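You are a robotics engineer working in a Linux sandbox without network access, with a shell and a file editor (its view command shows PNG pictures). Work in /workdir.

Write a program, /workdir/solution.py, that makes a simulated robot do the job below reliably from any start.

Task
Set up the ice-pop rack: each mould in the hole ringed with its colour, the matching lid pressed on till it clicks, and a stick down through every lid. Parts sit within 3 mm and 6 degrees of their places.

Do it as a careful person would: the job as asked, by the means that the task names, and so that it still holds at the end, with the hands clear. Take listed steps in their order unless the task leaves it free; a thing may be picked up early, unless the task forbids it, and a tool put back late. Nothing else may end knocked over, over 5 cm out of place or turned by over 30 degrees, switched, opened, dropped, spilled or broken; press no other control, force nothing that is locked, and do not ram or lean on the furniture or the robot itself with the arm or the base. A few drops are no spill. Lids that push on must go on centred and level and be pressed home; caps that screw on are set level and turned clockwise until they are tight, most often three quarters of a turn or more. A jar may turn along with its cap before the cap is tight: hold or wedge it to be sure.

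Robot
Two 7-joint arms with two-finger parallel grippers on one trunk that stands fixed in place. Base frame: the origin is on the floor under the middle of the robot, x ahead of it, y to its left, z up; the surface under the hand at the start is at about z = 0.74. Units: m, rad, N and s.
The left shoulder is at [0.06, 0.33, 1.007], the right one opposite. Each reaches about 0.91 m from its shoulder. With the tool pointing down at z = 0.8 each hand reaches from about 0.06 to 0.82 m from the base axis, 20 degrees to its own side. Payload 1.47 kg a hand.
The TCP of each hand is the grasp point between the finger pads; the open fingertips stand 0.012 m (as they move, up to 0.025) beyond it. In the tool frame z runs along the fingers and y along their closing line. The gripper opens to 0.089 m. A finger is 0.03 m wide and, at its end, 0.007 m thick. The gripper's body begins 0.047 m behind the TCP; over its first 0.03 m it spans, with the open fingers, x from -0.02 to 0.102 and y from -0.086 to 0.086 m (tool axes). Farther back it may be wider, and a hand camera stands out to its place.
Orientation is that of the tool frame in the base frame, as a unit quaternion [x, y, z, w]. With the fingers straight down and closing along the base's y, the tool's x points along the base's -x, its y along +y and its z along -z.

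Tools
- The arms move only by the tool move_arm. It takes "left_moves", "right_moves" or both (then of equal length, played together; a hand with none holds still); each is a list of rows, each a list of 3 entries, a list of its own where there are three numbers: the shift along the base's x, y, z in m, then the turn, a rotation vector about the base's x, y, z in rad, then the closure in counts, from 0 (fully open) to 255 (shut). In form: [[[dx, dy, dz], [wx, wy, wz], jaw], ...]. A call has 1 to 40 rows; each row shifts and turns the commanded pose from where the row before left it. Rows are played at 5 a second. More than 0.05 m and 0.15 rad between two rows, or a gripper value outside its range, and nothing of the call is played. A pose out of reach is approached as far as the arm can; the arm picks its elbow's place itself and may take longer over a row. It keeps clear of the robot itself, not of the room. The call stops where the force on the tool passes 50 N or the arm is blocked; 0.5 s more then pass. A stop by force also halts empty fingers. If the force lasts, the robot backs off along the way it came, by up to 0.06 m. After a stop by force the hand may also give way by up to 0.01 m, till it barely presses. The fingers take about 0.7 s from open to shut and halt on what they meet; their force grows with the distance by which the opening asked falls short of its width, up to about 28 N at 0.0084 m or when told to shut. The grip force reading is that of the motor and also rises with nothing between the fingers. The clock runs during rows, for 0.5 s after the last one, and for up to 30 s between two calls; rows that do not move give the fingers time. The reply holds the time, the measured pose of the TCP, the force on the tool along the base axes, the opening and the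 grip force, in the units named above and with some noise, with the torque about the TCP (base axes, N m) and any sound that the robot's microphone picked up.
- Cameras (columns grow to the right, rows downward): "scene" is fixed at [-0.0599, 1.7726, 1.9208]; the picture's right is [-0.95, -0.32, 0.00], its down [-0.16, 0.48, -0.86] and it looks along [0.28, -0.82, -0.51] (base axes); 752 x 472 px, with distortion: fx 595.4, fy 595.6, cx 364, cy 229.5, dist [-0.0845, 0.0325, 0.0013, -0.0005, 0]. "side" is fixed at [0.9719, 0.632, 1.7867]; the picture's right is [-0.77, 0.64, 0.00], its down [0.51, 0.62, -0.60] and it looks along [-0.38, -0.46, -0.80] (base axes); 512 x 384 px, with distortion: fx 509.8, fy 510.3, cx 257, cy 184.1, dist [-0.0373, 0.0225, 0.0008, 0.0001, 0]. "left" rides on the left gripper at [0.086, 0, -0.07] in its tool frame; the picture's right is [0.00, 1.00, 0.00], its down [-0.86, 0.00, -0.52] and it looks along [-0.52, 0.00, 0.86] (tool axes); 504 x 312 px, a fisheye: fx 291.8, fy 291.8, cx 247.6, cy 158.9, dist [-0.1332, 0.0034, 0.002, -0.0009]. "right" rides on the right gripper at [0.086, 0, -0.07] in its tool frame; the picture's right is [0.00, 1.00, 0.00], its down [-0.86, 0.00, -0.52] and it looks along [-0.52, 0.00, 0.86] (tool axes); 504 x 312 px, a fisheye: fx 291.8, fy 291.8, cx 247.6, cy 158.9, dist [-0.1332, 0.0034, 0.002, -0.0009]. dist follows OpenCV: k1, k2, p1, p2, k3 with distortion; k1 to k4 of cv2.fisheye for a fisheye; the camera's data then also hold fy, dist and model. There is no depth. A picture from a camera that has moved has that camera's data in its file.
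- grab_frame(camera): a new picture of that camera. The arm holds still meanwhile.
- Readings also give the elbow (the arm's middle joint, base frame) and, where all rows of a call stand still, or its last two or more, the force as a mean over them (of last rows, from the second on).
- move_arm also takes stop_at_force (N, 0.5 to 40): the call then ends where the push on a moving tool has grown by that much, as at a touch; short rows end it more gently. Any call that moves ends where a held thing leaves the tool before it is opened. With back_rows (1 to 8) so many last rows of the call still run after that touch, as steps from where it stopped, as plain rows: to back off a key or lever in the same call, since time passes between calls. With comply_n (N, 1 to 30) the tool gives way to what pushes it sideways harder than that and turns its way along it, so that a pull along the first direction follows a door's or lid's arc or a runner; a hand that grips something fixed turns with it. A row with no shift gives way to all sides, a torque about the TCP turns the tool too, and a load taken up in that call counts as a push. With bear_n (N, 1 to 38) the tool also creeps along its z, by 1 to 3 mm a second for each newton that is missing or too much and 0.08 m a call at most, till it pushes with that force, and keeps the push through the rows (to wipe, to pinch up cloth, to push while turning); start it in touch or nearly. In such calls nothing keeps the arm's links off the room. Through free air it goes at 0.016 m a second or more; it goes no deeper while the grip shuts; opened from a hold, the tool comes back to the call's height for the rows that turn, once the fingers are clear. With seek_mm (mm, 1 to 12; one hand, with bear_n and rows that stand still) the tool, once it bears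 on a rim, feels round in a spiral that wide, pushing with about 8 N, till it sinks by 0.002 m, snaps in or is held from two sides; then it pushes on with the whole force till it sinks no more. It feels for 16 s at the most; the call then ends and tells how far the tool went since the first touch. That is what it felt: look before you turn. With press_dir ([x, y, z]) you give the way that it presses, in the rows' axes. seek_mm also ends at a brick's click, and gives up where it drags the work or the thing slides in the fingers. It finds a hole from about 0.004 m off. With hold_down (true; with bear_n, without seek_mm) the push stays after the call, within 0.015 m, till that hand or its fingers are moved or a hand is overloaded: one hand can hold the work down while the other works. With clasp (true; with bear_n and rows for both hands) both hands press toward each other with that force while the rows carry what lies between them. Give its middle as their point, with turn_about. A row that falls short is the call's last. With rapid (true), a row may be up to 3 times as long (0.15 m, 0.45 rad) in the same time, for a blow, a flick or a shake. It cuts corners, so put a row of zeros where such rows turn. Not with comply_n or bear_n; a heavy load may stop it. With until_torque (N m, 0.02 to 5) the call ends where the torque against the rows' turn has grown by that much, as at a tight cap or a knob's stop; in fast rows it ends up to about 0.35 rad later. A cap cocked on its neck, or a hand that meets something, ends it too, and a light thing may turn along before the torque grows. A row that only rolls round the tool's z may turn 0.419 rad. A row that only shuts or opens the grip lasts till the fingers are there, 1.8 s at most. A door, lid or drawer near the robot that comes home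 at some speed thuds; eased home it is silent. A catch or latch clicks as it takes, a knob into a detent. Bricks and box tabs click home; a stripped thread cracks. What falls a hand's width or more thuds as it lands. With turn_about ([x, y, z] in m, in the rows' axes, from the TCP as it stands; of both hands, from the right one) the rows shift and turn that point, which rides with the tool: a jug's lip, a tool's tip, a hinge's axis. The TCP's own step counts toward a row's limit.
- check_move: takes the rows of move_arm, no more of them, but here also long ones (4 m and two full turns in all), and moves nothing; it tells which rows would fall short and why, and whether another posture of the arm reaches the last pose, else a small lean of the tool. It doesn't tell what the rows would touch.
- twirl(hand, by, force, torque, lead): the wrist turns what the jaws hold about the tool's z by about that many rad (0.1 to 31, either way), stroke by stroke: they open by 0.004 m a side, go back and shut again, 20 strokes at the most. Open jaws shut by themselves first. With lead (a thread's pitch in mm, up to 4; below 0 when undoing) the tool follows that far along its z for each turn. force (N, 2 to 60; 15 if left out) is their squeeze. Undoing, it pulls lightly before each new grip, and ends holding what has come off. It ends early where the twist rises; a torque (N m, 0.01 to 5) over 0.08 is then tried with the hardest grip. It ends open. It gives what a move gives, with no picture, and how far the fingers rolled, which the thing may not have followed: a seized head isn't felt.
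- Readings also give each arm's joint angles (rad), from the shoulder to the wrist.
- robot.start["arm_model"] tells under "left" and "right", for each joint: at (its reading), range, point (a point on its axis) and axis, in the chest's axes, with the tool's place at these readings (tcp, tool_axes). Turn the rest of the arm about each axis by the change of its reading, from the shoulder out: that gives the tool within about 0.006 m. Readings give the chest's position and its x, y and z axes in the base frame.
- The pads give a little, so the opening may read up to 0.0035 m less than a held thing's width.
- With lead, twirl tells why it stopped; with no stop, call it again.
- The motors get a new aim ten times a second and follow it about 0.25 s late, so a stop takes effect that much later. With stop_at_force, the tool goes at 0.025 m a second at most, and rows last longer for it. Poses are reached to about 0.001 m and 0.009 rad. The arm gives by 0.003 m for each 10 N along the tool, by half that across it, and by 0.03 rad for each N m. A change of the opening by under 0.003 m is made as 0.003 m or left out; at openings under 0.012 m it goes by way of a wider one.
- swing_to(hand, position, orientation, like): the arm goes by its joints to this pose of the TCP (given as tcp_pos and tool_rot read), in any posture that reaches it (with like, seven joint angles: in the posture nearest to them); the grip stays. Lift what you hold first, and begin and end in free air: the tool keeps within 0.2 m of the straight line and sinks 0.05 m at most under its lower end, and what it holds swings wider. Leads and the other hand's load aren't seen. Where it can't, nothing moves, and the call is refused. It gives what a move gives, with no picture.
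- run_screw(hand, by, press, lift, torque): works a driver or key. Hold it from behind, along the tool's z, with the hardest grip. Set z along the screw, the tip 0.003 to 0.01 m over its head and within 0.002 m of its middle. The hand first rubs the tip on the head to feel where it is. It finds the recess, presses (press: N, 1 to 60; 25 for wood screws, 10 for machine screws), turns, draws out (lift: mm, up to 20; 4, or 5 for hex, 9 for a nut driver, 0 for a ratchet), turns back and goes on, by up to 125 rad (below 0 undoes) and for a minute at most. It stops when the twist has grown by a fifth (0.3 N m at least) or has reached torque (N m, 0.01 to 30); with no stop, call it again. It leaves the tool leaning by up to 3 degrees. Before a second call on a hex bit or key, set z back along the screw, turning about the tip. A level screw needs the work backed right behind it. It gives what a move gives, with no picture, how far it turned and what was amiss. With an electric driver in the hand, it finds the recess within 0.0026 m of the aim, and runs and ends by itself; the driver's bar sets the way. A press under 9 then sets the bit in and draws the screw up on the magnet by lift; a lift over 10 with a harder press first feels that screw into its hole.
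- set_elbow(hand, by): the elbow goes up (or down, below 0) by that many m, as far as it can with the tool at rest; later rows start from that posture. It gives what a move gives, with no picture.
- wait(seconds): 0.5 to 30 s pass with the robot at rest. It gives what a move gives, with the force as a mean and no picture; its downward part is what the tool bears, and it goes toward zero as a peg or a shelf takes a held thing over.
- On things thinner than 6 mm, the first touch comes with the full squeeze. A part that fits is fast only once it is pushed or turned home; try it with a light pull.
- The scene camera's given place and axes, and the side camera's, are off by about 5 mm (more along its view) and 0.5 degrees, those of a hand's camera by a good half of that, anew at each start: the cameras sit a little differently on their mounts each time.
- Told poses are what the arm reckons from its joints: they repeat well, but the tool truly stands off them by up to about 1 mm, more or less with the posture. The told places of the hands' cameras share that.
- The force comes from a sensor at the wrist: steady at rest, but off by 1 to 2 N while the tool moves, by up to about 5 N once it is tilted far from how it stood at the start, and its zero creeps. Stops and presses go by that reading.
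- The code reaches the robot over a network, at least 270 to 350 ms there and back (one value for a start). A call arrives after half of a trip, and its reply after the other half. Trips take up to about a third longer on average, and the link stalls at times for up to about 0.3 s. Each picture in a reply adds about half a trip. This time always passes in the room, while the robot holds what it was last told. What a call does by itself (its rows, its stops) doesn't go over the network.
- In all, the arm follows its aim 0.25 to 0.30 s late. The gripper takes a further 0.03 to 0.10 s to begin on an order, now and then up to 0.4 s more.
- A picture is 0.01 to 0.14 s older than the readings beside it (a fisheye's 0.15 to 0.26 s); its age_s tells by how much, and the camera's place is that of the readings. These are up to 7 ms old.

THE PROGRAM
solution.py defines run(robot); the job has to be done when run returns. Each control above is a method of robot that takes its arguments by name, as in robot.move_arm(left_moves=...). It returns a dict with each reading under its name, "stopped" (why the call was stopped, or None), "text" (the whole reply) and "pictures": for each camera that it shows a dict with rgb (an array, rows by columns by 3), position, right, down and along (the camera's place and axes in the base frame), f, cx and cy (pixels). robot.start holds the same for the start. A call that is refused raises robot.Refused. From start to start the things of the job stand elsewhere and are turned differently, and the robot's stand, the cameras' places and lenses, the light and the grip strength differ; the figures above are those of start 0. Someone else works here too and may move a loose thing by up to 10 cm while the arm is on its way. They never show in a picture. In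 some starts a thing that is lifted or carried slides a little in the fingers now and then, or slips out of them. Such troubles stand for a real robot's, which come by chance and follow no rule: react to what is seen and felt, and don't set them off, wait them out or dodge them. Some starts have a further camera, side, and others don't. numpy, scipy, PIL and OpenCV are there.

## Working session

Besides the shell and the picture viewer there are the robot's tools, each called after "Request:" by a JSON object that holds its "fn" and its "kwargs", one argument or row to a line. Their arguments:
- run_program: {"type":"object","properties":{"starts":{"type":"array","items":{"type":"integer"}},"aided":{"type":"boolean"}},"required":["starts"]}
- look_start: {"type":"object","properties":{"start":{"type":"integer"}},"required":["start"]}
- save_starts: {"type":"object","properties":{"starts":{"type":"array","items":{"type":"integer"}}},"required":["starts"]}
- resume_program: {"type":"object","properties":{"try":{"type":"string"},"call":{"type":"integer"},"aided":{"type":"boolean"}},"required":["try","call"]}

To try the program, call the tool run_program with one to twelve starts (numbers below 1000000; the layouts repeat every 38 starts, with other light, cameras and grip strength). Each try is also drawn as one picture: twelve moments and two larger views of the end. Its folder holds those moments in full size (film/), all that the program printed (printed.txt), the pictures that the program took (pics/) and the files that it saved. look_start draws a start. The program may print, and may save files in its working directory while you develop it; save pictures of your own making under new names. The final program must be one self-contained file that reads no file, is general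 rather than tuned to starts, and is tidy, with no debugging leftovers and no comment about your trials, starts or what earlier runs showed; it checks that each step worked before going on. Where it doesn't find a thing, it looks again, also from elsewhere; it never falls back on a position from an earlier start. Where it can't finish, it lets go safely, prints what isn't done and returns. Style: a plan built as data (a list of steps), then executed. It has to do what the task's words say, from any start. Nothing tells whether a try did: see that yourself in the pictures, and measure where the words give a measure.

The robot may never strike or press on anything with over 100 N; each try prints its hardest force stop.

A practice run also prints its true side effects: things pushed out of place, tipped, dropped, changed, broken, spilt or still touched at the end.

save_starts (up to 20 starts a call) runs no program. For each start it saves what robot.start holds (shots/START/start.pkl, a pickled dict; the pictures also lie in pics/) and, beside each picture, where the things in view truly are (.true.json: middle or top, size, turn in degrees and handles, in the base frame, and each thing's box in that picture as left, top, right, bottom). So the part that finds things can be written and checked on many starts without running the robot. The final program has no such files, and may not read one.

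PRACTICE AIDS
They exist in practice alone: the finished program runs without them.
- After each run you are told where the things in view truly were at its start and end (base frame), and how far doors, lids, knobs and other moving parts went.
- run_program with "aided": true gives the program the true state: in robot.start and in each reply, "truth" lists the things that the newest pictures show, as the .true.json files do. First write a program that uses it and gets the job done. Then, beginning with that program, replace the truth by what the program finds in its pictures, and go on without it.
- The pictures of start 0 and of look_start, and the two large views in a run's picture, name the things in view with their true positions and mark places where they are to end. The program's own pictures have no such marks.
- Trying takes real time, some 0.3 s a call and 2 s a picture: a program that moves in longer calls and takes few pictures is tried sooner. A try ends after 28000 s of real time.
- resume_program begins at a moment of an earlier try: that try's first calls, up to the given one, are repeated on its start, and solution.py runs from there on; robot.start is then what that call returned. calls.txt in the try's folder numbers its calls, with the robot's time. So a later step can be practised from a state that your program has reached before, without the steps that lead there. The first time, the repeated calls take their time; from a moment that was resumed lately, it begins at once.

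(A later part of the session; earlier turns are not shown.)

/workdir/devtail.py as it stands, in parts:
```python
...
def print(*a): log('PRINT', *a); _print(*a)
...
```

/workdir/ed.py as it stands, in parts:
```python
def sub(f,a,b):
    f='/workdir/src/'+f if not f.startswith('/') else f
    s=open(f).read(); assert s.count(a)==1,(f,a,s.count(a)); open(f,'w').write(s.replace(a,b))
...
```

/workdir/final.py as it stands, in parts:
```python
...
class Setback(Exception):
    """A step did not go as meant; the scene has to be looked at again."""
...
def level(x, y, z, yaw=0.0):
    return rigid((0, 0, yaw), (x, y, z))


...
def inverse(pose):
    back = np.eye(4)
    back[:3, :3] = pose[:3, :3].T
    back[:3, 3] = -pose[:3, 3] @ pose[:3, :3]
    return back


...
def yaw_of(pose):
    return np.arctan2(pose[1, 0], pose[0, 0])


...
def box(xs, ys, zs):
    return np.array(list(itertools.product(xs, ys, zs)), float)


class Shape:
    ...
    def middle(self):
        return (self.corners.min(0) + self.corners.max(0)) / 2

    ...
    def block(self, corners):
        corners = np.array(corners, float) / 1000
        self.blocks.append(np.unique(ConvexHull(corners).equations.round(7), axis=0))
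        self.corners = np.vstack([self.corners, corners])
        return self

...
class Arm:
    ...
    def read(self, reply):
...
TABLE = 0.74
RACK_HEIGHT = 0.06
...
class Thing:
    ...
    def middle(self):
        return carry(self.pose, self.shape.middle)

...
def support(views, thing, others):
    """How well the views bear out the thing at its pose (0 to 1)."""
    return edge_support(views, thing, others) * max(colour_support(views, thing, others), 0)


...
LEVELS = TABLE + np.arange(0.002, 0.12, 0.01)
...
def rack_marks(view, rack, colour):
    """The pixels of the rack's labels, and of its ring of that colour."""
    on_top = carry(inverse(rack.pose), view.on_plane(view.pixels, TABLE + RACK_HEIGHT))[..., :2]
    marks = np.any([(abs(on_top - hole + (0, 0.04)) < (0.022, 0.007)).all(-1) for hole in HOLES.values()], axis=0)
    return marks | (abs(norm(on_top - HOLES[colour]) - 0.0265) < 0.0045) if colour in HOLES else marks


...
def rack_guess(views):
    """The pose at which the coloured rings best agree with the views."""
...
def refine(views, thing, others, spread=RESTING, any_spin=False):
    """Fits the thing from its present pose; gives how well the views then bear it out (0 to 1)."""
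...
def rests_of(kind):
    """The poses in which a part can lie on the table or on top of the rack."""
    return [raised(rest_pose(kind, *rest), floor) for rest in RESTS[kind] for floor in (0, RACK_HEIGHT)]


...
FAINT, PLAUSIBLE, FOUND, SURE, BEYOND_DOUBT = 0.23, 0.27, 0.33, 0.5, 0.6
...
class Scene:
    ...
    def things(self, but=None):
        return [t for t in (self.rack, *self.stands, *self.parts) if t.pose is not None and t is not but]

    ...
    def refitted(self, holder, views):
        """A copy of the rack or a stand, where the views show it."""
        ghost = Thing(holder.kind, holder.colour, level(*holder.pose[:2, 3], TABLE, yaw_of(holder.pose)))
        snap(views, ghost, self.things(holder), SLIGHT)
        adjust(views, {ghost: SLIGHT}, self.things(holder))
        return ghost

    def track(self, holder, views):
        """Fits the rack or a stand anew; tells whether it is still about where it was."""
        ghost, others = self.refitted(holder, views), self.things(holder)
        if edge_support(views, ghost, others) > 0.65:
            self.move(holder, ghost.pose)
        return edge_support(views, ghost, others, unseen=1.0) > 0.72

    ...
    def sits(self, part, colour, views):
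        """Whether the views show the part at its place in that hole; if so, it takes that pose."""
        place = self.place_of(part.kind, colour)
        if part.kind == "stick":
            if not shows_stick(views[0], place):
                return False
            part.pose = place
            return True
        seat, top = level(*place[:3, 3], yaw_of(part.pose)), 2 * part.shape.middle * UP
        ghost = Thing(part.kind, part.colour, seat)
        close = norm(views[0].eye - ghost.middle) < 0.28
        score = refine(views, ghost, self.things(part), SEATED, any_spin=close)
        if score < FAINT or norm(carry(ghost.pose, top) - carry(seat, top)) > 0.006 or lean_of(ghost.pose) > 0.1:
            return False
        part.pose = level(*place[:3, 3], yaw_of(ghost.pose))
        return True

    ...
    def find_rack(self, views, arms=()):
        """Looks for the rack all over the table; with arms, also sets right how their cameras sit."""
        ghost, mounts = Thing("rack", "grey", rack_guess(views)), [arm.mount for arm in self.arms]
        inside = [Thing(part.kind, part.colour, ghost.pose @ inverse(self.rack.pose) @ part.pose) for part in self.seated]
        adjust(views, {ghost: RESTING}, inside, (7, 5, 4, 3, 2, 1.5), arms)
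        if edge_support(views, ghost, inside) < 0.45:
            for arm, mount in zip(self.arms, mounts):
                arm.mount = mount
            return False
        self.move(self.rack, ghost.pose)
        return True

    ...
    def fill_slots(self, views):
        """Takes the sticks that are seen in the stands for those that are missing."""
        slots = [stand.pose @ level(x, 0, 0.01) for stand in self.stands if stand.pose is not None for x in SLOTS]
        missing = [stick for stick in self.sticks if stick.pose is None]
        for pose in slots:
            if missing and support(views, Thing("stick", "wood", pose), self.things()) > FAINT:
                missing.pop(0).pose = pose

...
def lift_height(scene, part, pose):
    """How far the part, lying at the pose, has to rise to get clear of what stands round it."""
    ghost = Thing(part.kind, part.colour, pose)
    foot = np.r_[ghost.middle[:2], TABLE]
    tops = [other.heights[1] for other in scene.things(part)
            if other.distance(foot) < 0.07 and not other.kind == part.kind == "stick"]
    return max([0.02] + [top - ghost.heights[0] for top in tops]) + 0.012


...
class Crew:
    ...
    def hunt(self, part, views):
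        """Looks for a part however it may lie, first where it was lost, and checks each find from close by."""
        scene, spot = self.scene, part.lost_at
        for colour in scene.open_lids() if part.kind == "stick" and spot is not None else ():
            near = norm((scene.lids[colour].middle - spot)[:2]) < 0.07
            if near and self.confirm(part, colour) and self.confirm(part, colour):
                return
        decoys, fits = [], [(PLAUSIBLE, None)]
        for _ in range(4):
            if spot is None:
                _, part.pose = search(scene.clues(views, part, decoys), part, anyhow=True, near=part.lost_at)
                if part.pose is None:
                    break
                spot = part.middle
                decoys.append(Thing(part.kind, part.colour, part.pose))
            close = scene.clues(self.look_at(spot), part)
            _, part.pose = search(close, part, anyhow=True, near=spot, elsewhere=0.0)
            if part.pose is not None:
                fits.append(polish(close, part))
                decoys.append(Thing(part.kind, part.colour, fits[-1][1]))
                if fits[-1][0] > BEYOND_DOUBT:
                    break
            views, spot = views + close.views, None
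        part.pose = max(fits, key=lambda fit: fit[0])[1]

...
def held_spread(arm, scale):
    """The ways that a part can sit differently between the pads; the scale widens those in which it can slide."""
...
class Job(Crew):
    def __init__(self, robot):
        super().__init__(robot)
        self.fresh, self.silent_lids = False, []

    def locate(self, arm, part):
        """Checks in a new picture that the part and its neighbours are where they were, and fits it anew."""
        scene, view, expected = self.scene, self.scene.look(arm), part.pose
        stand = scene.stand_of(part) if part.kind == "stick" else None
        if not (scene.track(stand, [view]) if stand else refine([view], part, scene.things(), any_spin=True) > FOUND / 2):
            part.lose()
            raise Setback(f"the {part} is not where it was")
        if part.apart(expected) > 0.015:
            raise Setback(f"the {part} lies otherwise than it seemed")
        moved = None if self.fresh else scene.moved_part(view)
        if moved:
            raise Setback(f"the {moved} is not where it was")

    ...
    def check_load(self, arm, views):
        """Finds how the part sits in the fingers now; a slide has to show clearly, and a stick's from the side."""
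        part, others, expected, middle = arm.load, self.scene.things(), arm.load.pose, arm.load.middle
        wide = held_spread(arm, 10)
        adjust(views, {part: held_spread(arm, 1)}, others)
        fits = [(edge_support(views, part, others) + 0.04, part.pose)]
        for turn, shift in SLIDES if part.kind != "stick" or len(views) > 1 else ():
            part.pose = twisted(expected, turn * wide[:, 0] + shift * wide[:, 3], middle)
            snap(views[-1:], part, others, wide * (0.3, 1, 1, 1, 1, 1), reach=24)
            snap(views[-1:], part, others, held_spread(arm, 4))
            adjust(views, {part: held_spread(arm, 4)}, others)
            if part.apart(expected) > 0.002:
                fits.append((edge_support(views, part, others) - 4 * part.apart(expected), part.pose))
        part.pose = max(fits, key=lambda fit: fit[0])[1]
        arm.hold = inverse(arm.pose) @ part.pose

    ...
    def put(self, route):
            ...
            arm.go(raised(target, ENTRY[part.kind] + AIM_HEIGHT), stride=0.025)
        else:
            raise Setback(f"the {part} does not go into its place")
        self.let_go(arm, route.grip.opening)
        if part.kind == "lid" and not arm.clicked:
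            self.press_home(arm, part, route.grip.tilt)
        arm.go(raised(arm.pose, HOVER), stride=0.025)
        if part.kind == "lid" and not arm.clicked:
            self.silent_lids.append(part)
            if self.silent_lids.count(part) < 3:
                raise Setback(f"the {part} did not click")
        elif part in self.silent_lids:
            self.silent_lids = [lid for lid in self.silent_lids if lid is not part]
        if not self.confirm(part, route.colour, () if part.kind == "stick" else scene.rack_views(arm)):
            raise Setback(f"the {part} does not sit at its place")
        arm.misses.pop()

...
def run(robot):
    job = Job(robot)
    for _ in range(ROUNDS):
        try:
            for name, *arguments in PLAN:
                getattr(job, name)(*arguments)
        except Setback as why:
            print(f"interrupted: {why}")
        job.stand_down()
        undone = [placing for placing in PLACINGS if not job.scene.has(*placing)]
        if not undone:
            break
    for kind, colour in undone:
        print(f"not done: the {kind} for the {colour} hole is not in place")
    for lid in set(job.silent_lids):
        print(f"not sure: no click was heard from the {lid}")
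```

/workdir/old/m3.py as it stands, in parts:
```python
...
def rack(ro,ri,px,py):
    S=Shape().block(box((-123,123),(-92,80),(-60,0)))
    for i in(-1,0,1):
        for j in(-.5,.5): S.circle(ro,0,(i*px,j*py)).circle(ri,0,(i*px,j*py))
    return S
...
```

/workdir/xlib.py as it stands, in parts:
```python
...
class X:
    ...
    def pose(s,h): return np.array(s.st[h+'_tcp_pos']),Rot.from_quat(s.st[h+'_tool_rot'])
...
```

```bash
cd /workdir && cat ed.py && cat src/10_geom.py src/20_models.py src/30_view.py
```

```text
def sub(f,a,b):
    f='/workdir/src/'+f if not f.startswith('/') else f
    s=open(f).read(); assert s.count(a)==1,(f,a,s.count(a)); open(f,'w').write(s.replace(a,b))
def between(f,a,b,new):
    f='/workdir/src/'+f
    s=open(f).read(); i=s.index(a); j=s.index(b,i) if b else len(s); open(f,'w').write(s[:i]+new+s[j:])
# ----------------------------------------------------------------- geometry

UP = np.array([0.0, 0.0, 1.0])


def rigid(turn=(0, 0, 0), shift=(0, 0, 0)):
    """A 4 x 4 pose from a rotation vector and a shift."""
    pose = np.eye(4)
    pose[:3, :3] = cv2.Rodrigues(np.array(turn, float))[0]
    pose[:3, 3] = shift
    return pose


def level(x, y, z, yaw=0.0):
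    return rigid((0, 0, yaw), (x, y, z))


def shifted(pose, shift):
    return rigid(shift=shift) @ pose


def raised(pose, height):
    return shifted(pose, UP * height)


def twisted(pose, twist, centre):
    """The pose turned about the centre by twist[:3], then shifted by twist[3:]."""
    return rigid(twist[:3], centre + twist[3:]) @ shifted(pose, -centre)


def inverse(pose):
    back = np.eye(4)
    back[:3, :3] = pose[:3, :3].T
    back[:3, 3] = -pose[:3, 3] @ pose[:3, :3]
    return back


def carry(pose, points):
    return np.asarray(points, float) @ pose[:3, :3].T + pose[:3, 3]


def turn_of(matrix):
    return Rotation.from_matrix(matrix[:3, :3]).as_rotvec()


def yaw_of(pose):
    return np.arctan2(pose[1, 0], pose[0, 0])


def lean_of(pose):
    return np.arccos(np.clip(pose[2, 2], -1, 1))


def wrap(angle, period=2 * np.pi):
    return (angle + period / 2) % period - period / 2


def norm(vectors):
    return np.linalg.norm(vectors, axis=-1)


def dot(a, b):
    return np.sum(a * b, axis=-1)


def unit(vectors):
    return vectors / (norm(vectors)[..., None] + 1e-12)


def box(xs, ys, zs):
    return np.array(list(itertools.product(xs, ys, zs)), float)


class Shape:
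    """A solid made of turned profiles and convex blocks, with its sharp edges (built in mm)."""

    def __init__(self, contour_only=False):
        self.contour_only = contour_only
        self.bands = np.zeros((0, 4))
        self.blocks = []
        self.points = np.zeros((0, 3))
        self.tangents = np.zeros((0, 3))
        self.corners = np.zeros((0, 3))

    def middle(self):
        return (self.corners.min(0) + self.corners.max(0)) / 2

    def radius(self):
        return norm(self.corners - self.middle).max()

    def body(self):
        """Some points spread just under the surface."""
        return self.middle + 0.92 * (self.points[::len(self.points) // 40] - self.middle)

    def lathe(self, profile):
        profile = np.array(profile, float) / 1000
        self.bands = np.vstack([self.bands, np.hstack([profile[:-1], profile[1:]])])
        angles = np.linspace(0, 2 * np.pi, 16, endpoint=False)
        for r, z in profile:
            ring = np.c_[r * np.cos(angles), r * np.sin(angles), np.full(16, z)]
            self.corners = np.vstack([self.corners, ring])
        return self

    def block(self, corners):
        corners = np.array(corners, float) / 1000
        self.blocks.append(np.unique(ConvexHull(corners).equations.round(7), axis=0))
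        self.corners = np.vstack([self.corners, corners])
        return self

    def circle(self, r, z, centre=(0, 0), count=48):
        angles = np.linspace(0, 2 * np.pi, count, endpoint=False)
        cos, sin = np.cos(angles), np.sin(angles)
        points = np.c_[centre[0] + r * cos, centre[1] + r * sin, np.full(count, z)]
        return self._edges(points, np.c_[-sin, cos, 0 * cos])

    def line(self, a, b, count):
        a, b = np.array(a, float), np.array(b, float)
        parts = (np.arange(count) + 1.0) / (count + 1)
        return self._edges(a + parts[:, None] * (b - a), np.tile(unit(b - a), (count, 1)))

    def rectangle(self, xs, ys, z, counts):
        for y in ys:
            self.line((xs[0], y, z), (xs[1], y, z), counts[0])
        for x in xs:
            self.line((x, ys[0], z), (x, ys[1], z), counts[1])
        return self

    def _edges(self, points, tangents):
        self.points = np.vstack([self.points, points / 1000])
        self.tangents = np.vstack([self.tangents, tangents])
        return self

    def outline(self, eye):
        """The sharp edges, and the lines where the turned walls curve out of the eye's sight."""
        points, tangents = [self.points], [self.tangents]
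        far, bearing = np.hypot(eye[0], eye[1]), np.arctan2(eye[1], eye[0])
        for r0, z0, r1, z1 in self.bands[self.bands[:, 3] - self.bands[:, 1] > 0.008]:
            cos = (r0 + (r1 - r0) / (z1 - z0) * (eye[2] - z0)) / (far + 1e-9)
            if abs(cos) < 0.95:
                parts = np.linspace(0.1, 0.9, int((z1 - z0) / 0.004) + 2)[:, None]
                for angle in bearing + np.arccos(cos) * np.array([-1, 1]):
                    a = np.array([r0 * np.cos(angle), r0 * np.sin(angle), z0])
                    b = np.array([r1 * np.cos(angle), r1 * np.sin(angle), z1])
                    points.append(a + parts * (b - a))
                    tangents.append(np.tile(unit(b - a), (len(parts), 1)))
        return np.vstack(points), np.vstack(tangents)

    def hit(self, eye, rays):
        """How far along each ray the solid is first met, in ray lengths (inf for a miss)."""
        first = np.full(len(rays), np.inf)
        to_middle = self.middle - eye
        near = (rays @ to_middle) ** 2 > (to_middle @ to_middle - self.radius ** 2) * dot(rays, rays)
        if not near.any():
            return first
        rays, found = rays[near], first[near]
        with np.errstate(all="ignore"):
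            for r0, z0, r1, z1 in self.bands:
                if z0 == z1:
                    t = (z0 - eye[2]) / rays[:, 2]
                    r = norm(eye[:2] + t[:, None] * rays[:, :2])
                    found = np.where((t > 0) & ((r - r0) * (r - r1) <= 0), np.minimum(found, t), found)
                    continue
                slope = (r1 - r0) / (z1 - z0)
                r_eye, r_ray = r0 + slope * (eye[2] - z0), slope * rays[:, 2]
                a = rays[:, 0] ** 2 + rays[:, 1] ** 2 - r_ray ** 2
                b = rays[:, :2] @ eye[:2] - r_eye * r_ray
                root = np.sqrt(b * b - a * (eye[:2] @ eye[:2] - r_eye ** 2))
                for t in ((-b - root) / a, (-b + root) / a):
                    z = eye[2] + t * rays[:, 2]
                    found = np.where((t > 0) & ((z - z0) * (z - z1) <= 0), np.minimum(found, t), found)
            for planes in self.blocks:
                speed = rays @ planes[:, :3].T + 1e-15
                t = -(planes[:, :3] @ eye + planes[:, 3]) / speed
                enter = np.where(speed < 0, t, -np.inf).max(1)
                leave = np.where(speed > 0, t, np.inf).min(1)
                found = np.where((enter > 0) & (enter < leave), np.minimum(found, enter), found)
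        first[near] = found
        return first


def first_hit(solids, eye, rays):
    """The nearest of several (shape, pose) pairs along each ray from the eye."""
    first = np.full(len(rays), np.inf)
    for shape, pose in solids:
        first = np.minimum(first, shape.hit((eye - pose[:3, 3]) @ pose[:3, :3], rays @ pose[:3, :3]))
    return first


# ----------------------------------------------------------------- the things of the job

TABLE = 0.74
RACK_HEIGHT = 0.06
HOLES = {"green": (0.08, 0.04), "yellow": (0.0, 0.04), "red": (-0.08, 0.04),
         "orange": (0.08, -0.04), "white": (0.0, -0.04), "purple": (-0.08, -0.04)}
SLOTS = (-0.034, 0.0, 0.034)


def rack_shape():
    shape = Shape().block(box((-123, 123), (-92, 80), (52, 60))).block(box((-123, 123), (-60, 55), (0, 56)))
    for x, y in np.array(list(HOLES.values())) * 1000:
        shape.circle(31, 60, (x, y), 24).circle(22.3, 60, (x, y), 16)
        shape.rectangle((x - 22.1, x + 22.1), (y - 46.2, y - 33.6), 60, (3, 1))
    return shape


def mould_shape():
    shape = Shape().lathe([(0, 0), (16.8, 0), (22.1, 50), (26, 50), (26, 53), (23.3, 53), (23.3, 74),
                           (21.7, 74), (21.7, 53), (15.8, 3), (0, 3)])
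    for r, z in (16.8, 0), (26, 50), (26, 53), (23.3, 74), (21.7, 74), (15.8, 3):
        shape.circle(r, z, count=36)
    return shape


def lid_shape():
    shape = Shape().lathe([(24, 0), (26.5, 0), (26.5, 11), (26, 12), (17.7, 12), (17.7, 10), (24, 10), (24, 0)])
    shape.block(np.vstack([box((-19, 19), (-5.6, 5.6), (10, 12)), box((-9.6, 9.6), (-5.6, 5.6), (19,))]))
    shape.circle(26.5, 0).circle(26, 12).circle(17.7, 12, count=36)
    shape.rectangle((-9.6, 9.6), (-5.6, 5.6), 19, (5, 2)).rectangle((-7.6, 7.6), (-3.6, 3.6), 19, (3, 1))
    for y in -5.6, 5.6:
        shape.line((-17, y, 10), (17, y, 10), 8)
        for sign in -1, 1:
            shape.line((sign * 19, y, 12), (sign * 9.6, y, 19), 2)
    return shape


def stick_shape():
    arc = [(5 * np.cos(angle), 5 * np.sin(angle)) for angle in np.linspace(0, np.pi, 7)]
    rim = [(x, 109 + z) for x, z in arc] + [(-x, 5 - z) for x, z in arc]
    shape = Shape(contour_only=True).block([(x, y, z) for x, z in rim for y in (-1, 1)])
    for (x0, z0), (x1, z1) in zip(rim, rim[1:] + rim[:1]):
        count = 1 if abs(z1 - z0) < 10 else 16
        for y in -1, 1:
            shape.line((x0, y, z0), (x1, y, z1), count)
        shape.line((x0, -1, z0), (x0, 1, z0), 1)
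    return shape


def stand_shape():
    shape = Shape().block(box((-68.7, 68.7), (-20.1, 20.1), (0, 9.3))).block(box((-51, 51), (-11, 11), (9.3, 44.4)))
    shape.rectangle((-68.7, 68.7), (-20.1, 20.1), 0, (12, 5)).rectangle((-68.7, 68.7), (-20.1, 20.1), 9.3, (12, 5))
    shape.rectangle((-51, 51), (-11, 11), 44.4, (10, 4))
    for x, y in itertools.product((-51, 51), (-11, 11)):
        shape.line((x, y, 9.3), (x, y, 44.4), 4)
    return shape


@functools.cache
def finger_shape(opening_mm):
    """Both fingers with their links, a little larger than they are."""
    shape, half, tip = Shape(), opening_mm / 2, tip_length(opening_mm / 1000) * 1000
    for sign in -1, 1:
        for width, thickness, front, back in (16, 8.5, 1, -45), (16, 15, -7, -45), (20, 45, -36, -80):
            shape.block(box((-width, width), (sign * (half - 0.5), sign * (half + thickness)), (tip + front, tip + back)))
    return shape


SHAPES = {"rack": rack_shape(), "mould": mould_shape(), "lid": lid_shape(), "stick": stick_shape(),
          "stand": stand_shape(), "crate": Shape().block(box((-125, 125), (-94, 82), (0, 60)))}

# How a part can lie on the table: the lean of its axis and its spin about that axis, in degrees.
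RESTS = {"mould": [(0, 0), (79.6, 0), (180, 0)], "lid": [(0, 0), (90, 0), (180, 0)], "stick": [(90, 90), (90, 0)]}


def rest_pose(kind, lean, spin):
    """The part with its lowest point on the table and its middle over the origin, leaning about y."""
    shape = SHAPES[kind]
    pose = rigid((0, np.radians(lean), 0)) @ level(*-shape.middle, np.radians(spin))
    return shifted(pose, UP * (TABLE - carry(pose, shape.corners)[:, 2].min()))


def upended(shape, pose):
    return pose @ rigid((0, np.pi, 0), 2 * shape.middle * UP)


class Thing:
    def __init__(self, kind, colour, pose=None):
        self.kind, self.colour, self.pose = kind, colour, pose
        self.shape, self.tries, self.lost_at = SHAPES[kind], 0, None

    def __str__(self):
        return f"{self.colour} {self.kind}"

    def lose(self):
        """Forgets the pose, but not whereabouts to look first."""
        if self.pose is not None:
            self.lost_at, self.pose = self.middle, None

    @property
    def middle(self):
        return carry(self.pose, self.shape.middle)

    @property
    def heights(self):
        """Its lowest and its highest point."""
        heights = carry(self.pose, self.shape.corners)[:, 2]
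        return heights.min(), heights.max()

    def apart(self, pose):
        """How far its corners are at most from where they would be at the pose."""
        return norm(carry(self.pose, self.shape.corners) - carry(pose, self.shape.corners)).max()

    def pierces(self, holder):
        """Whether the thing would lie partly inside the wood of a stand or the body of the rack."""
        points = carry(inverse(holder.pose) @ self.pose, self.shape.points)
        inside = np.any([(points @ planes[:, :3].T + planes[:, 3] < -0.002).all(1) for planes in holder.shape.blocks], 0)
        for hole in HOLES.values() if holder.kind == "rack" else ():
            inside &= norm(points[:, :2] - hole) > 0.028
        return inside.mean() > 0.1

    def could_lie(self, others):
        """Whether the table or one of the other things bears it, and it is sunk in none."""
        lift, points = self.heights[0] - TABLE, carry(self.pose, self.shape.points)
        borne = lift < 0.01 or any(other.distance(points).min() < 0.008 for other in others)
        sunk = lift < -0.004 or any(self.pierces(other) for other in others if other.kind in ("rack", "stand"))
        return borne and not sunk

    def distance(self, points):
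        """From the points to an upright cylinder or box that holds the thing and all that is under it."""
        corners = carry(self.pose, self.shape.corners)
        if self.kind in ("mould", "lid") and abs(self.pose[2, 2]) > 0.95:
            radius = norm(corners[:, :2] - self.middle[:2]).max()
            sideways = norm(points[..., :2] - self.middle[:2]) - radius
        else:
            heading = self.pose[:2, 0] if abs(self.pose[2, 2]) > 0.95 else self.pose[:2, 2]
            axes = level(0, 0, 0, np.arctan2(heading[1], heading[0]))[:2, :2]
            flat, span = points[..., :2] @ axes, corners[:, :2] @ axes
            beyond = np.maximum(span.min(0) - flat, flat - span.max(0))
            sideways = norm(np.maximum(beyond, 0)) + np.minimum(beyond.max(-1), 0)
        above = points[..., 2] - corners[:, 2].max()
        return np.hypot(np.maximum(sideways, 0), np.maximum(above, 0)) + np.minimum(np.maximum(sideways, above), 0)


# ----------------------------------------------------------------- pictures

# Hue from and to (degrees), least and greatest saturation, least brightness.
COLOURS = {"red": (-25, 8, 0.22, 1, 0.04), "orange": (8, 27, 0.35, 1, 0.06), "yellow": (37, 66, 0.42, 1, 0.06),
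           "green": (90, 165, 0.22, 1, 0.03), "purple": (258, 325, 0.2, 1, 0.03), "white": (0, 360, 0, 0.17, 0.18),
           "wood": (27, 46, 0.17, 0.66, 0.15), "table": (200, 230, 0.2, 1, 0.08)}
TABLE_TINT = np.array([0.76, 1.0, 1.33])
FIELD_OF_VIEW = 1.03


def camera_pose(picture):
    axes = np.array([picture["right"], picture["down"], picture["along"]]).T
    return rigid(Rotation.from_matrix(axes).as_rotvec(), picture["position"])


def colour_gains(picture):
    """The gains that take a camera's colour cast out, judged by the blue of the table."""
    rgb = cv2.GaussianBlur(picture["rgb"].astype(np.float32), (0, 0), 1.0)
    hue, saturation, value = cv2.cvtColor(rgb / 255, cv2.COLOR_RGB2HSV).transpose(2, 0, 1)
    blue = rgb[(hue > 190) & (hue < 240) & (saturation > 0.12) & (value > 0.2)]
    if len(blue) < 3000:
        return np.ones(3, np.float32)
    return np.clip(TABLE_TINT / np.median(blue / blue[:, 1:2], axis=0), 0.8, 1.25).astype(np.float32)


class View:
    """One picture of a hand's fisheye camera, with the poses of both hands."""

    def __init__(self, picture, arm):
        self.arm, self.tool = arm, arm.pose
        self.fingers, self.other_hand = arm.fingers, (arm.other.fingers, arm.other.pose)
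        self.focal = np.array([picture["f"], picture["fy"]])
        self.centre = np.array([picture["cx"], picture["cy"]])
        self.angles = np.linspace(0, np.pi / 2, 600)
        self.radii = self.angles * np.polyval(np.r_[picture["dist"][::-1], 1], self.angles ** 2)
        self.radii = np.maximum.accumulate(self.radii)
        self.image = cv2.GaussianBlur(picture["rgb"].astype(np.float32), (0, 0), 0.6)
        self.size = np.array(self.image.shape[1::-1])
        self.hsv = cv2.cvtColor(cv2.GaussianBlur(self.image, (0, 0), 0.7) * arm.gains / 255, cv2.COLOR_RGB2HSV)
        self.masks = {}

    @property
    def camera(self):
        return self.tool @ self.arm.mount

    @property
    def eye(self):
        return self.camera[:3, 3]

    def project(self, points):
        local = carry(inverse(self.camera), points)
        radius = np.interp(np.arctan2(norm(local[..., :2]), local[..., 2]), self.angles, self.radii)
        return self.centre + self.focal * unit(local[..., :2]) * radius[..., None]

    def rays(self, pixels):
        flat = (pixels - self.centre) / self.focal
        angle = np.interp(norm(flat), self.radii, self.angles)[..., None]
        return np.concatenate([unit(flat) * np.sin(angle), np.cos(angle)], -1) @ self.camera[:3, :3].T

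    def on_plane(self, pixels, height):
        rays = self.rays(pixels)
        return self.eye + rays * (height - self.eye[2]) / np.minimum(rays[..., 2:], -1e-3)

    def inside(self, pixels, border=0):
        rim = np.interp(FIELD_OF_VIEW, self.angles, self.radii) - border / self.focal[0]
        return (((pixels >= border) & (pixels <= self.size - 1 - border)).all(-1)
                & (norm((pixels - self.centre) / self.focal) < rim))

    def depth(self, things, rays):
        """How far along each ray the first of the things, or a finger, is met."""
        solids = [(thing.shape, thing.pose) for thing in things] + [(self.fingers, self.tool), self.other_hand]
        return first_hit(solids, self.eye, rays)

    def sees(self, points, things):
        """Which of the points lie in the picture with nothing in front of them."""
        rays = points - self.eye
        return self.inside(self.project(points), 3) & (self.depth(things, rays) > 1 - 0.0015 / norm(rays))

    def silhouette(self, shape, pose):
        return cv2.convexHull(self.project(carry(pose, shape.corners)).astype(np.float32))[:, 0]

    def depth_map(self, things):
        """For each pixel, how far away the things or the fingers are; zero beyond the lens's rim."""
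        pixels = np.dstack(np.meshgrid(np.arange(1, self.size[0], 3), np.arange(1, self.size[1], 3))).astype(float)
        depth = self.depth(things, self.rays(pixels.reshape(-1, 2))).reshape(pixels.shape[:2])
        return cv2.resize(np.where(self.inside(pixels), depth, 0), tuple(self.size), interpolation=cv2.INTER_NEAREST)

    def usable(self):
        """The pixels that show the room."""
        return np.isinf(self.depth_map([]))

    @property
    def pixels(self):
        return np.dstack(np.meshgrid(*map(np.arange, self.size))).astype(float)

    def streaks(self):
        """Thin lines that are lighter and warmer than their surroundings, as a stick is even where blur hides its hue."""
        red, blue = self.image[..., 0], self.image[..., 2]
        disc = cv2.getStructuringElement(cv2.MORPH_ELLIPSE, (7, 7))
        lighter, warmer = (cv2.morphologyEx(channel, cv2.MORPH_TOPHAT, disc) for channel in (red, red - blue))
        return (lighter > 0.25 * red) & (warmer > 0.15 * red) & (self.hsv[..., 1] < 0.35) & (self.hsv[..., 2] > 0.15)

    def mask(self, colour):
        if colour not in self.masks:
            low, high, pale, deep, dark = COLOURS[colour]
            hue, saturation, value = self.hsv.transpose(2, 0, 1)
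            mask = ((hue - low) % 360 <= high - low) & (saturation >= pale) & (saturation <= deep) & (value > dark)
            self.masks[colour] = (mask | self.streaks() if colour == "wood" else mask) & self.usable
        return self.masks[colour]

    def sample(self, lines):
        """The colours along lines of pixels."""
        return cv2.remap(self.image, lines.astype(np.float32), None, cv2.INTER_CUBIC, borderMode=cv2.BORDER_REPLICATE)

    def lookup(self, picture, pixels):
        """The picture's values at the pixels, and zero outside it."""
        column, row = np.moveaxis(np.clip(np.round(pixels), 0, self.size - 1).astype(int), -1, 0)
        return picture[row, column] * self.inside(pixels)
```

```bash
cd /workdir && cat src/38_search.py; awk 'length>120{print FILENAME": "FNR": "length}' src/*.py; python -m pyflakes final.py 2>&1 | head
```

```text
# ----------------------------------------------------------------- searching pictures

WORK_AREA = np.array([[0.18, -0.85], [1.02, 0.75]])
PATCH = 0.005
LEVELS = TABLE + np.arange(0.002, 0.12, 0.01)


def table_grid(cell, height=TABLE):
    axes = np.meshgrid(*map(np.arange, *WORK_AREA, (cell, cell)), indexing="ij")
    return np.dstack([*axes, np.full(axes[0].shape, height)])


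def within_reach(points):
    return np.hypot(points[..., 0] - 0.06, abs(points[..., 1]) - 0.33) < 0.93


def table_top(views):
    """The cells of the grid that lie well within the outline of what the views show as table."""
    points = table_grid(PATCH)
    seen = np.any([view.lookup(view.mask("table"), view.project(points)) for view in views], axis=0)
    pieces, count = ndimage.label(ndimage.binary_opening(seen, np.ones((5, 5))))
    largest = pieces == 1 + np.bincount(pieces.ravel())[1:].argmax() if count else np.ones_like(seen)
    outline = cv2.convexHull(cv2.findNonZero(largest.astype(np.uint8)))
    return cv2.erode(cv2.fillConvexPoly(np.zeros(seen.shape, np.uint8), outline, 1), np.ones((5, 5), np.uint8))


def patch_filter(inner, outer, length=0.0, yaw=0.0):
    """Gives the mean over the cells between two distances from a point, or from a line of that length."""
    along, across = np.moveaxis(PATCH * np.mgrid[-12:13, -12:13].T @ level(0, 0, 0, yaw)[:2, :2], -1, 0)
    distance = np.hypot(np.maximum(abs(along) - length / 2, 0), across)
    cells = np.clip((np.minimum(distance - inner, outer - distance) + PATCH / 2) / PATCH, 0, 1)
    return (cells / cells.sum()).astype(np.float32)


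# For each kind: a patch that a thing fills, less a band round it that it mostly leaves free.
FILTERS = {kind: [patch_filter(0, inner) - patch_filter(outer, outer + 0.008)]
           for kind, inner, outer in (("mould", 0.018, 0.036), ("lid", 0.024, 0.032), ("stand", 0.012, 0.028))}
FILTERS["stick"] = [patch_filter(0, 0.002, 0.08, yaw) - patch_filter(0.01, 0.014, 0.08, yaw)
                    for yaw in np.radians(np.arange(0, 180, 10))]
FILTERS["stick"] += [0.6 * (patch_filter(0, 0.003) - patch_filter(0.01, 0.018))]


def rack_marks(view, rack, colour):
    """The pixels of the rack's labels, and of its ring of that colour."""
    on_top = carry(inverse(rack.pose), view.on_plane(view.pixels, TABLE + RACK_HEIGHT))[..., :2]
    marks = np.any([(abs(on_top - hole + (0, 0.04)) < (0.022, 0.007)).all(-1) for hole in HOLES.values()], axis=0)
    return marks | (abs(norm(on_top - HOLES[colour]) - 0.0265) < 0.0045) if colour in HOLES else marks


def rack_grey(view, rack, known):
    """The pixels over the rack that are hardly lighter than the smooth sheen of its plate."""
    over = np.isfinite(view.depth_map([Thing("crate", "grey", rack.pose)]))
    height = view.eye[2] + view.rays(view.pixels)[..., 2] * np.minimum(view.depth_map(known), 9)
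    bare = (abs(height - TABLE - RACK_HEIGHT) < 0.002) & over & ~rack_marks(view, rack, "white") & (view.hsv[..., 1] < 0.25)
    if bare.sum() < 200:
        return over & (view.hsv[..., 2] < 0.5)
    u, v = np.moveaxis((view.pixels - view.pixels[bare].mean(0)) / 100, -1, 0)
    terms, tone = np.dstack([u ** i * v ** j for i in range(4) for j in range(4 - i)]), np.log(view.hsv[..., 2] + 0.02)
    sheen = np.full(tone.shape, np.median(tone[bare]))
    for softness in 0.3, 0.15, 0.08, 0.05:
        weighted = terms[bare].T / (1 + ((tone - sheen)[bare] / softness) ** 2)
        sheen = terms @ np.linalg.solve(weighted @ terms[bare] + 1e-3 * np.eye(10), weighted @ tone[bare])
    return over & (tone < np.clip(sheen, *np.percentile(sheen[bare], [5, 100])) + 0.15)


class Clues:
    """Where the views show a colour over the table that none of the known things accounts for."""

    def __init__(self, views, colour, known, room_at=None):
        self.views, self.known, self.room_at, self.layers, self.table = views, known, room_at, [], table_top(views)
        for view in views:
            mask, cells = view.mask(colour), (view.on_plane(view.pixels, TABLE)[..., :2] - WORK_AREA[0]) / PATCH
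            explained = cv2.remap(self.table, cells[..., ::-1].astype(np.float32), None, cv2.INTER_NEAREST) == 0
            explained |= np.isfinite(view.depth_map([thing for thing in known if thing.colour == colour]))
            for rack in (thing for thing in known if thing.kind == "rack"):
                explained |= rack_marks(view, rack, colour)
                mask = mask & ~rack_grey(view, rack, known) if colour == "white" else mask
            explained = ndimage.binary_dilation(explained, iterations=2) & view.mask(colour)
            limit = np.where(explained | ~view.usable, 0, np.minimum(view.depth_map(known) + 0.004, 0.75))
            self.layers.append((view, limit, cv2.GaussianBlur(mask.astype(np.float32), (0, 0), 1.0)))

    def share(self, points):
        """For each set of points (the last axis but one), how often the views that see them show the colour."""
        coloured = seen = 0.0
        for view, limit, shade in self.layers:
            pixels = view.project(points)
            visible = norm(points - view.eye) < view.lookup(limit, pixels)
            coloured = coloured + np.mean(visible * view.lookup(shade, pixels), axis=-1)
            seen = seen + np.mean(visible, axis=-1)
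        return coloured / (seen + 0.3)

    def trust(self, points):
        """Nothing for points out of reach, and little for those inside foreign things, which may bear pictures."""
        return within_reach(points) * np.where(self.room_at(points) > -0.003, 1.0, 0.55)

    def novelty(self, thing):
        """Falls from 1 to 0 for a thing that lies where the views show nothing new of its colour."""
        return min(self.share(carry(thing.pose, thing.shape.body)) / 0.4, 1) * self.trust(thing.middle)

    def top_view(self, height):
        return self.share(table_grid(PATCH, height)[:, :, None]).astype(np.float32)

    def patches(self, kind, heights, near, elsewhere):
        """The points at these heights round which the colour stands out most; those not near the point count less."""
        points = np.array([table_grid(PATCH, height) for height in heights])
        merit = np.array([np.max([cv2.filter2D(top, -1, kernel) for kernel in FILTERS[kind]], axis=0)
                          for top in map(self.top_view, heights)]) * self.trust(points) * self.table
        if near is not None:
            merit = merit * np.interp(norm((points - near)[..., :2]), [0.06, 0.13], [1.0, elsewhere])
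        for _ in range(8):
            if merit.max() > 0.05:
                point = points[np.unravel_index(merit.argmax(), merit.shape)]
                merit[norm(points - point) < 0.025] = 0
                yield point

    def climb(self, shape, poses, spread, random):
        """Breeds the poses toward one whose body lies in the colour in all views."""
        for scale in 3.0, 2.0, 1.2, 0.7, 0.0:
            points = np.einsum("nij,pj->npi", poses[:, :3, :3], shape.body) + poses[:, None, :3, 3]
            shares = self.share(points) - 50 * np.maximum(TABLE - 0.001 - points[..., 2].min(1), 0)
            parents = poses[np.argsort(-shares)[:8]]
            twists = scale * random.standard_normal((200, 6)) @ spread.T
            poses = np.vstack([parents, jittered(np.repeat(parents, 25, axis=0), twists, shape.middle)])
        return poses[0]


def jittered(poses, twists, middle):
    """The poses, each turned about the point of its own frame and shifted."""
    moved = poses.copy()
    moved[:, :3, :3] = Rotation.from_rotvec(twists[:, :3]).as_matrix() @ poses[:, :3, :3]
    moved[:, :3, 3] += twists[:, 3:] + (poses - moved)[:, :3, :3] @ middle
    return moved


def scattered(shape, rest, point, random):
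    """Many poses near the point, at any yaw in the given way of resting, or turned any way if none is given."""
    count = 1200 if rest is None else 300
    twists = np.zeros((count, 6))
    if rest is None:
        twists[:, :3] = Rotation.from_quat(random.standard_normal((count, 4))).as_rotvec()
    else:
        twists[:, 2] = random.uniform(-np.pi, np.pi, count)
    poses = jittered(np.tile(np.eye(4) if rest is None else rest, (count, 1, 1)), twists, shape.middle)
    anchors = shape.middle + 0.25 * random.standard_normal((count, 3)) * np.ptp(shape.corners, axis=0)
    shifts = point - poses[:, :3, 3] - np.einsum("nij,nj->ni", poses[:, :3, :3], anchors)
    poses[:, :3, 3] += shifts * (1, 1, rest is None)
    return poses


def rack_guess(views):
    """The pose at which the coloured rings best agree with the views."""
    kernel = patch_filter(0.022, 0.031) - patch_filter(0.034, 0.044)
    votes = {colour: cv2.filter2D(Clues(views, colour, []).top_view(TABLE + RACK_HEIGHT), -1, kernel)
             for colour in HOLES if colour != "white"}
    guesses = []
    for yaw in np.radians(np.arange(0, 360, 2)):
        total = sum(np.roll(np.sqrt(np.maximum(vote, 0)),
                            -np.round(carry(level(0, 0, 0, yaw), (*HOLES[colour], 0))[:2] / PATCH).astype(int), (0, 1))
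                    for colour, vote in votes.items())
        place = WORK_AREA[0] + PATCH * np.array(np.unravel_index(total.argmax(), total.shape))
        guesses.append((total.max(), level(*place, TABLE, yaw)))
    return max(guesses, key=lambda guess: guess[0])[1]


def refine(views, thing, others, spread=RESTING, any_spin=False):
    """Fits the thing from its present pose; gives how well the views then bear it out (0 to 1)."""
    if thing.kind == "mould":
        axis = np.r_[thing.pose[:3, 2], 0, 0, 0]
        spread = spread - np.outer(axis, axis @ spread)
    pose, tries = thing.pose, []
    for spin in np.arange(-4, 4) * np.pi / 8 if any_spin and thing.kind == "lid" else [0.0]:
        thing.pose = pose @ level(0, 0, 0, spin)
        tries.append((snap(views, thing, others, spread) - 0.01 * abs(spin), thing.pose))
    thing.pose = max(tries, key=lambda entry: entry[0])[1]
    adjust(views, {thing: spread}, others)
    return support(views, thing, others)


def rests_of(kind):
    """The poses in which a part can lie on the table or on top of the rack."""
    return [raised(rest_pose(kind, *rest), floor) for rest in RESTS[kind] for floor in (0, RACK_HEIGHT)]


def rated(clues, thing, spread):
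    """Fits the thing from its present pose; gives a score that favours resting over lying anyhow, and the pose."""
    score = refine(clues.views, thing, clues.known, spread, any_spin=True)
    score *= clues.novelty(thing) * (0.92 if spread is LOOSE else 1)
    return score * thing.could_lie(clues.known), thing.pose


def search(clues, thing, anyhow=False, near=None, elsewhere=0.6):
    """The likeliest pose of the thing, upright on the table or lying anyhow, with its score."""
    shape, random = thing.shape, np.random.default_rng(0)
    rests, heights = (rests_of(thing.kind) + [None], LEVELS) if anyhow else ([level(0, 0, TABLE)], [TABLE + shape.middle[2]])
    guesses = []
    for point in clues.patches(thing.kind, heights, near, elsewhere):
        for rest in rests:
            if rest is None or abs(carry(rest, shape.corners)[:, 2] - point[2]).min() < 0.025:
                spread = LOOSE if rest is None else RESTING
                pose = clues.climb(shape, scattered(shape, rest, point, random), spread, random)
                for thing.pose in [pose, upended(shape, pose)] if rest is None and thing.kind != "stick" else [pose]:
                    promise = colour_support(clues.views, thing, clues.known) * clues.novelty(thing)
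                    guesses.append((promise, thing.pose, spread))
    fits = [(0.0, None)]
    for promise, thing.pose, spread in sorted(guesses, key=lambda guess: -guess[0])[:20]:
        if promise > 0.25:
            fits.append(rated(clues, thing, spread))
    return max(fits, key=lambda fit: fit[0])


def polish(clues, thing):
    """Hops from the thing's pose to better fits nearby, and lets it rest if that fits as well."""
    shape, random = thing.shape, np.random.default_rng(0)
    best = rated(clues, thing, LOOSE)
    for hop in range(40):
        pose = upended(shape, best[1]) if hop % 8 == 7 else best[1]
        twist = 2 * random.standard_normal(6) @ LOOSE
        twist[3:] += 0.2 * random.standard_normal() * shape.middle[2] * 2 * pose[:3, 2]
        thing.pose = twisted(pose, twist, carry(pose, shape.middle))
        best = max(best, rated(clues, thing, LOOSE), key=lambda fit: fit[0])
    middle, axis = carry(best[1], shape.middle), best[1][:3, 2]
    for rest in rests_of(thing.kind):
        for sign in 1, -1:
            thing.pose = level(*middle[:2], 0, np.arctan2(sign * axis[1], sign * axis[0])) @ rest
            if abs(thing.middle[2] - middle[2]) < 0.008 and abs(thing.pose[:3, 2] @ axis) > 0.98:
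                best = max(best, rated(clues, thing, RESTING), key=lambda fit: fit[0])
    return best


src/20_models.py: 65: 122
src/20_models.py: 117: 121
src/30_view.py: 98: 122
src/38_search.py: 54: 124
src/38_search.py: 194: 125
src/50_scene.py: 138: 122
src/70_job.py: 193: 122
python3.13: No module named pyflakes
```

```bash
cd /workdir && cat > e.py <<'EOF'
from ed import *
sub('20_models.py','''            shape.block(box((-width, width), (sign * (half - 0.5), sign * (half + thickness)), (tip + front, tip + back)))
''','''            faces = sign * (half - 0.5), sign * (half + thickness)
            shape.block(box((-width, width), faces, (tip + front, tip + back)))
''')
sub('20_models.py','''        inside = np.any([(points @ planes[:, :3].T + planes[:, 3] < -0.002).all(1) for planes in holder.shape.blocks], 0)
''','''        inside = np.any([(points @ block[:, :3].T + block[:, 3] < -0.002).all(1) for block in holder.shape.blocks], 0)
''')
sub('30_view.py','''"""Thin lines that are lighter and warmer than their surroundings, as a stick is even where blur hides its hue."""''',
 '''"""Thin lines lighter and warmer than their surroundings, as a stick is even where blur hides its hue."""''')
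sub('38_search.py','''    bare = (abs(height - TABLE - RACK_HEIGHT) < 0.002) & over & ~rack_marks(view, rack, "white") & (view.hsv[..., 1] < 0.25)
''','''    plate = over & (abs(height - TABLE - RACK_HEIGHT) < 0.002)
    bare = plate & ~rack_marks(view, rack, "white") & (view.hsv[..., 1] < 0.25)
''')
sub('38_search.py','''    rests, heights = (rests_of(thing.kind) + [None], LEVELS) if anyhow else ([level(0, 0, TABLE)], [TABLE + shape.middle[2]])
''','''    rests = rests_of(thing.kind) + [None] if anyhow else [level(0, 0, TABLE)]
    heights = LEVELS if anyhow else [TABLE + shape.middle[2]]
''')
sub('50_scene.py','''        inside = [Thing(part.kind, part.colour, ghost.pose @ inverse(self.rack.pose) @ part.pose) for part in self.seated]
''','''        inside = [part.ghost(ghost.pose @ inverse(self.rack.pose) @ part.pose) for part in self.seated]
''')
sub('20_models.py','''    def lose(self):
''','''    def ghost(self, pose):
        """Its like at another pose."""
        return Thing(self.kind, self.colour, pose)

    def lose(self):
''')
sub('50_scene.py','''ghost = Thing(holder.kind, holder.colour, level(*holder.pose[:2, 3], TABLE, yaw_of(holder.pose)))''','''ghost = holder.ghost(level(*holder.pose[:2, 3], TABLE, yaw_of(holder.pose)))''')
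sub('50_scene.py','''ghost = Thing(part.kind, part.colour, seat)''','''ghost = part.ghost(seat)''')
sub('50_scene.py','''Thing("rack", "grey", rack_guess(views))''','''self.rack.ghost(rack_guess(views))''')
sub('50_scene.py','''support(views, Thing("stick", "wood", pose), self.things())''','''support(views, missing[0].ghost(pose), self.things())''')
sub('60_plan.py','''ghost = Thing(part.kind, part.colour, pose)''','''ghost = part.ghost(pose)''')
sub('70_job.py','''decoys.append(Thing(part.kind, part.colour, part.pose))''','''decoys.append(part.ghost(part.pose))''')
sub('70_job.py','''decoys.append(Thing(part.kind, part.colour, fits[-1][1]))''','''decoys.append(part.ghost(fits[-1][1]))''')
sub('70_job.py','''        if not (scene.track(stand, [view]) if stand else refine([view], part, scene.things(), any_spin=True) > FOUND / 2):
''','''        there = scene.track(stand, [view]) if stand else refine([view], part, scene.things(), any_spin=True) > FOUND / 2
        if not there:
''')
sub('70_job.py','''        wide = held_spread(arm, 10)
''','''        if arm.opening < arm.grasp - 0.0025:
            raise Setback(f"the {part} has slid from between the pads")
        wide = held_spread(arm, 10)
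''')
sub('70_job.py','''        elif part in self.silent_lids:
            self.silent_lids = [lid for lid in self.silent_lids if lid is not part]
''','''        else:
            self.silent_lids.pop(part, None)
''')
sub('70_job.py','''            self.silent_lids.append(part)
            if self.silent_lids.count(part) < 3:
''','''            self.silent_lids[part] += 1
            if self.silent_lids[part] < 3:
''')
sub('70_job.py','self.fresh, self.silent_lids = False, []','self.fresh, self.silent_lids = False, collections.Counter()')
sub('70_job.py','for lid in set(job.silent_lids):','for lid in job.silent_lids:')
EOF
python e.py; awk 'length>120{print FILENAME": "FNR": "length}' src/*.py; ./build.sh
python - <<'EOF'
import ast,re
src=open('/workdir/final.py').read(); tree=ast.parse(src)
names=set()
for n in ast.walk(tree):
    if isinstance(n,(ast.FunctionDef,ast.ClassDef)): names.add(n.name)
    if isinstance(n,ast.Assign):
        for t in n.targets:
            for x in ast.walk(t):
                if isinstance(x,ast.Name): names.add(x.id)
                if isinstance(x,ast.Attribute): names.add(x.attr)
    if isinstance(n,ast.arg): names.add(n.arg)
    if isinstance(n,(ast.Import,ast.ImportFrom)): names|={a.asname or a.name for a in n.names}
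print([n for n in names if len(re.findall(r'\b'+n+r'\b',src))<2])
# unused locals/args per function
for f in ast.walk(tree):
    if isinstance(f,ast.FunctionDef):
        st={x.id for x in ast.walk(f) if isinstance(x,ast.Name) and isinstance(x.ctx,ast.Store)}|{a.arg for a in f.args.args}
        ld={x.id for x in ast.walk(f) if isinstance(x,ast.Name) and isinstance(x.ctx,ast.Load)}
        u=st-ld-{'_'}
        if u: print(f.name,u)
EOF
```

```text
2015 final.py
['run', '__str__']
colour_support {'row'}
lower_mould {'self'}
lower_lid {'self'}
lower_stick {'self'}
let_go {'self'}
```

```bash
cd /workdir && for f in $(grep -l " skim " runs/0[23]*/log.txt); do awk -v f=$f '/^PICK/{p=/ skim /; if(p) printf "\n%s %s: ", f, $0~/w 0.01/?"cross":"flat"} p&&/ w[0-9]/{match($0,/ w[0-9.]+/); w=substr($0,RSTART+2,RLENGTH-2); if(w!=l) printf "%s ", w; l=w}' $f; done | cut -c1-150 | tail -20
```

```text
runs/026_start7/log.txt cross: 16.5 10.0 88.8 10.0 88.8 10.0 9.7 16.5 88.8 
runs/026_start7/log.txt cross: 16.5 10.0 16.5 
runs/026_start7/log.txt cross: 10.0 88.8 10.0 16.7 88.8 
runs/026_start7/log.txt cross: 16.7 0.0 16.7 88.3 88.8 88.3 88.8 88.3 88.8 
runs/026_start7/log.txt cross: 15.9 16.5 10.0 88.8 10.0 88.8 10.0 16.5 88.8 
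runs/026_start7/log.txt cross: 16.7 0.0 16.7 88.8 
runs/026_start7/log.txt cross: 16.7 0.0 16.7 88.8 
runs/026_start7/log.txt cross: 16.5 0.0 16.7 88.8 
runs/026_start7/log.txt cross: 16.5 0.0 16.7 88.8 
runs/026_start7/log.txt flat: 16.7 16.5 1.9 16.7 
runs/026_start7/log.txt flat: 16.5 26.5 88.8 
runs/026_start7/log.txt cross: 16.5 10.0 88.8 10.0 88.8 10.0 16.5 88.8 
runs/026_start7/log.txt flat: 16.7 1.9 88.8 1.9 88.8 1.9 16.7 88.8 
runs/031_start116/log.txt cross: 88.8 16.8 9.9 88.8 9.9 16.8 88.8 
runs/031_start118/log.txt cross: 88.8 16.8 10.1 88.8 10.1 16.8 88.8 
runs/035_start121/log.txt cross: 88.7 16.3 10.1 88.7 10.1 88.7 10.1 16.7 88.7 
```

```bash
cd /workdir && n=$(grep -n "hardest at 50" runs/031_start115/log.txt | head -1 | cut -d: -f1); sed -n "$((n-16)),$((n+8))p" runs/031_start115/log.txt | cut -c1-330
```

```text
  #286 t691.0 move r n5  p[664.  -59.7 838.1] F[-0.3, -0.5, 0.2] w68.0 q7 -34 el1.17   
  #287 look right pic75
    refine white lid 0.62 (e 0.69) [664.6 -60.9 748.9] yaw 110.7 lean 0.3 moved [ 1.  -0.5  0.4] 
  #288 t693.1 move r n4  p[664.7 -60.6 794. ] F[0.0, -0.5, 0.3] w68.0 q7 -32 el1.15   
  #289 look right pic76
    refine white lid 0.58 (e 0.67) [664.7 -60.9 749.5] yaw 111.2 lean 0.4 moved [0.1 0.  0.6] 
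  #290 t695.9 move r n6 {'stop_at_force': 4.0} p[664.8 -60.9 764.6] F[-0.1, -0.2, 0.5] w68.0 q7 -31 el1.14   
  #291 t697.9 move r n3  p[664.8 -60.9 764.7] F[0.0, -0.5, 0.5] w53.6 q7 -31 el1.14   
  #292 t699.5 move r n4  p[664.8 -61.  796.4] F[0.0, -0.5, 0.1] w53.6 q7 -32 el1.15   
PUT white lid
  #293 t702.7 move r n12  p[510.6 -35.8 924.9] F[-0.1, -0.5, 0.2] w53.6 q7 -3 el1.27   
  #294 t704.5 move r n5  p[510.3 -34.3 863.6] F[-0.2, -0.6, 0.4] w53.6 q7 -1 el1.26   
  #295 look right pic77
    track grey rack True e 0.86 moved [0.1 0.3 0.3] 
    load white lid slid 0.8 [510.6 -34.9 848.6] yaw 87.8 lean 0.3 
  #296 t706.8 move r n3  p[510.9 -34.9 851.9] F[0.1, -0.5, 0.2] w53.6 q7 -0 el1.26   
  #297 t708.8 move r n7 {'stop_at_force': 3.0} p[511.2 -34.9 841.8] F[-0.1, -0.5, 0.0] w54.5 q7 -0 el1.26 STOP stopped in row 7 (right hand): the force on the tool passed its limit at 50 N (the readings are from after the stop); the commanded pose is now the measured one  ['stops so far: 1, the hardest at 50 N']
  #298 t710.4 move r n3  p[511.6 -35.2 842.6] F[-0.2, -0.3, 0.4] w67.2 q7 -0 el1.26   ['stops so far: 1, the hardest at 50 N']
  #299 t711.8 move r n3  p[511.1 -35.1 862.4] F[-0.1, -0.3, 0.2] w67.2 q7 -1 el1.26   ['stops so far: 1, the hardest at 50 N']
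  #300 t713.5 move r n3  p[511.1 -35.2 862.4] F[-0.4, -0.1, 0.4] w40.4 q7 -1 el1.26   ['stops so far: 1, the hardest at 50 N']
  #301 t715.5 move r n7 {'stop_at_force': 3.0} p[511.8 -34.8 852.4] F[-0.1, -0.1, 1.3] w40.4 q7 -1 el1.26 STOP stopped in row 6 (right hand): the force on the tool changed by as much as was asked; the commanded pose now lies on the row's line, as far along as the tool got  ['stops so far: 1, the hardest at 50 N']
  #302 t718.8 move r n27 {'stop_at_force': 18} p[512.  -35.3 850.9] F[-0.6, -0.9, 2.2] w40.4 q7 -1 el1.26 STOP stopped in row 12 (right hand): the force on the tool changed by as much as was asked; the commanded pose now lies on the row's line, as far along as the tool got HEARD snap ['stops so far: 1, the hardest at 50 N']
  #303 t720.6 move r n5  p[511.3 -35.5 925.3] F[0.1, -0.3, 0.2] w40.4 q7 -3 el1.27   ['stops so far: 1, the hardest at 50 N']
  #304 look right pic78
    track grey rack True e 0.90 moved [ 0.1  1.2 -0. ] 
```

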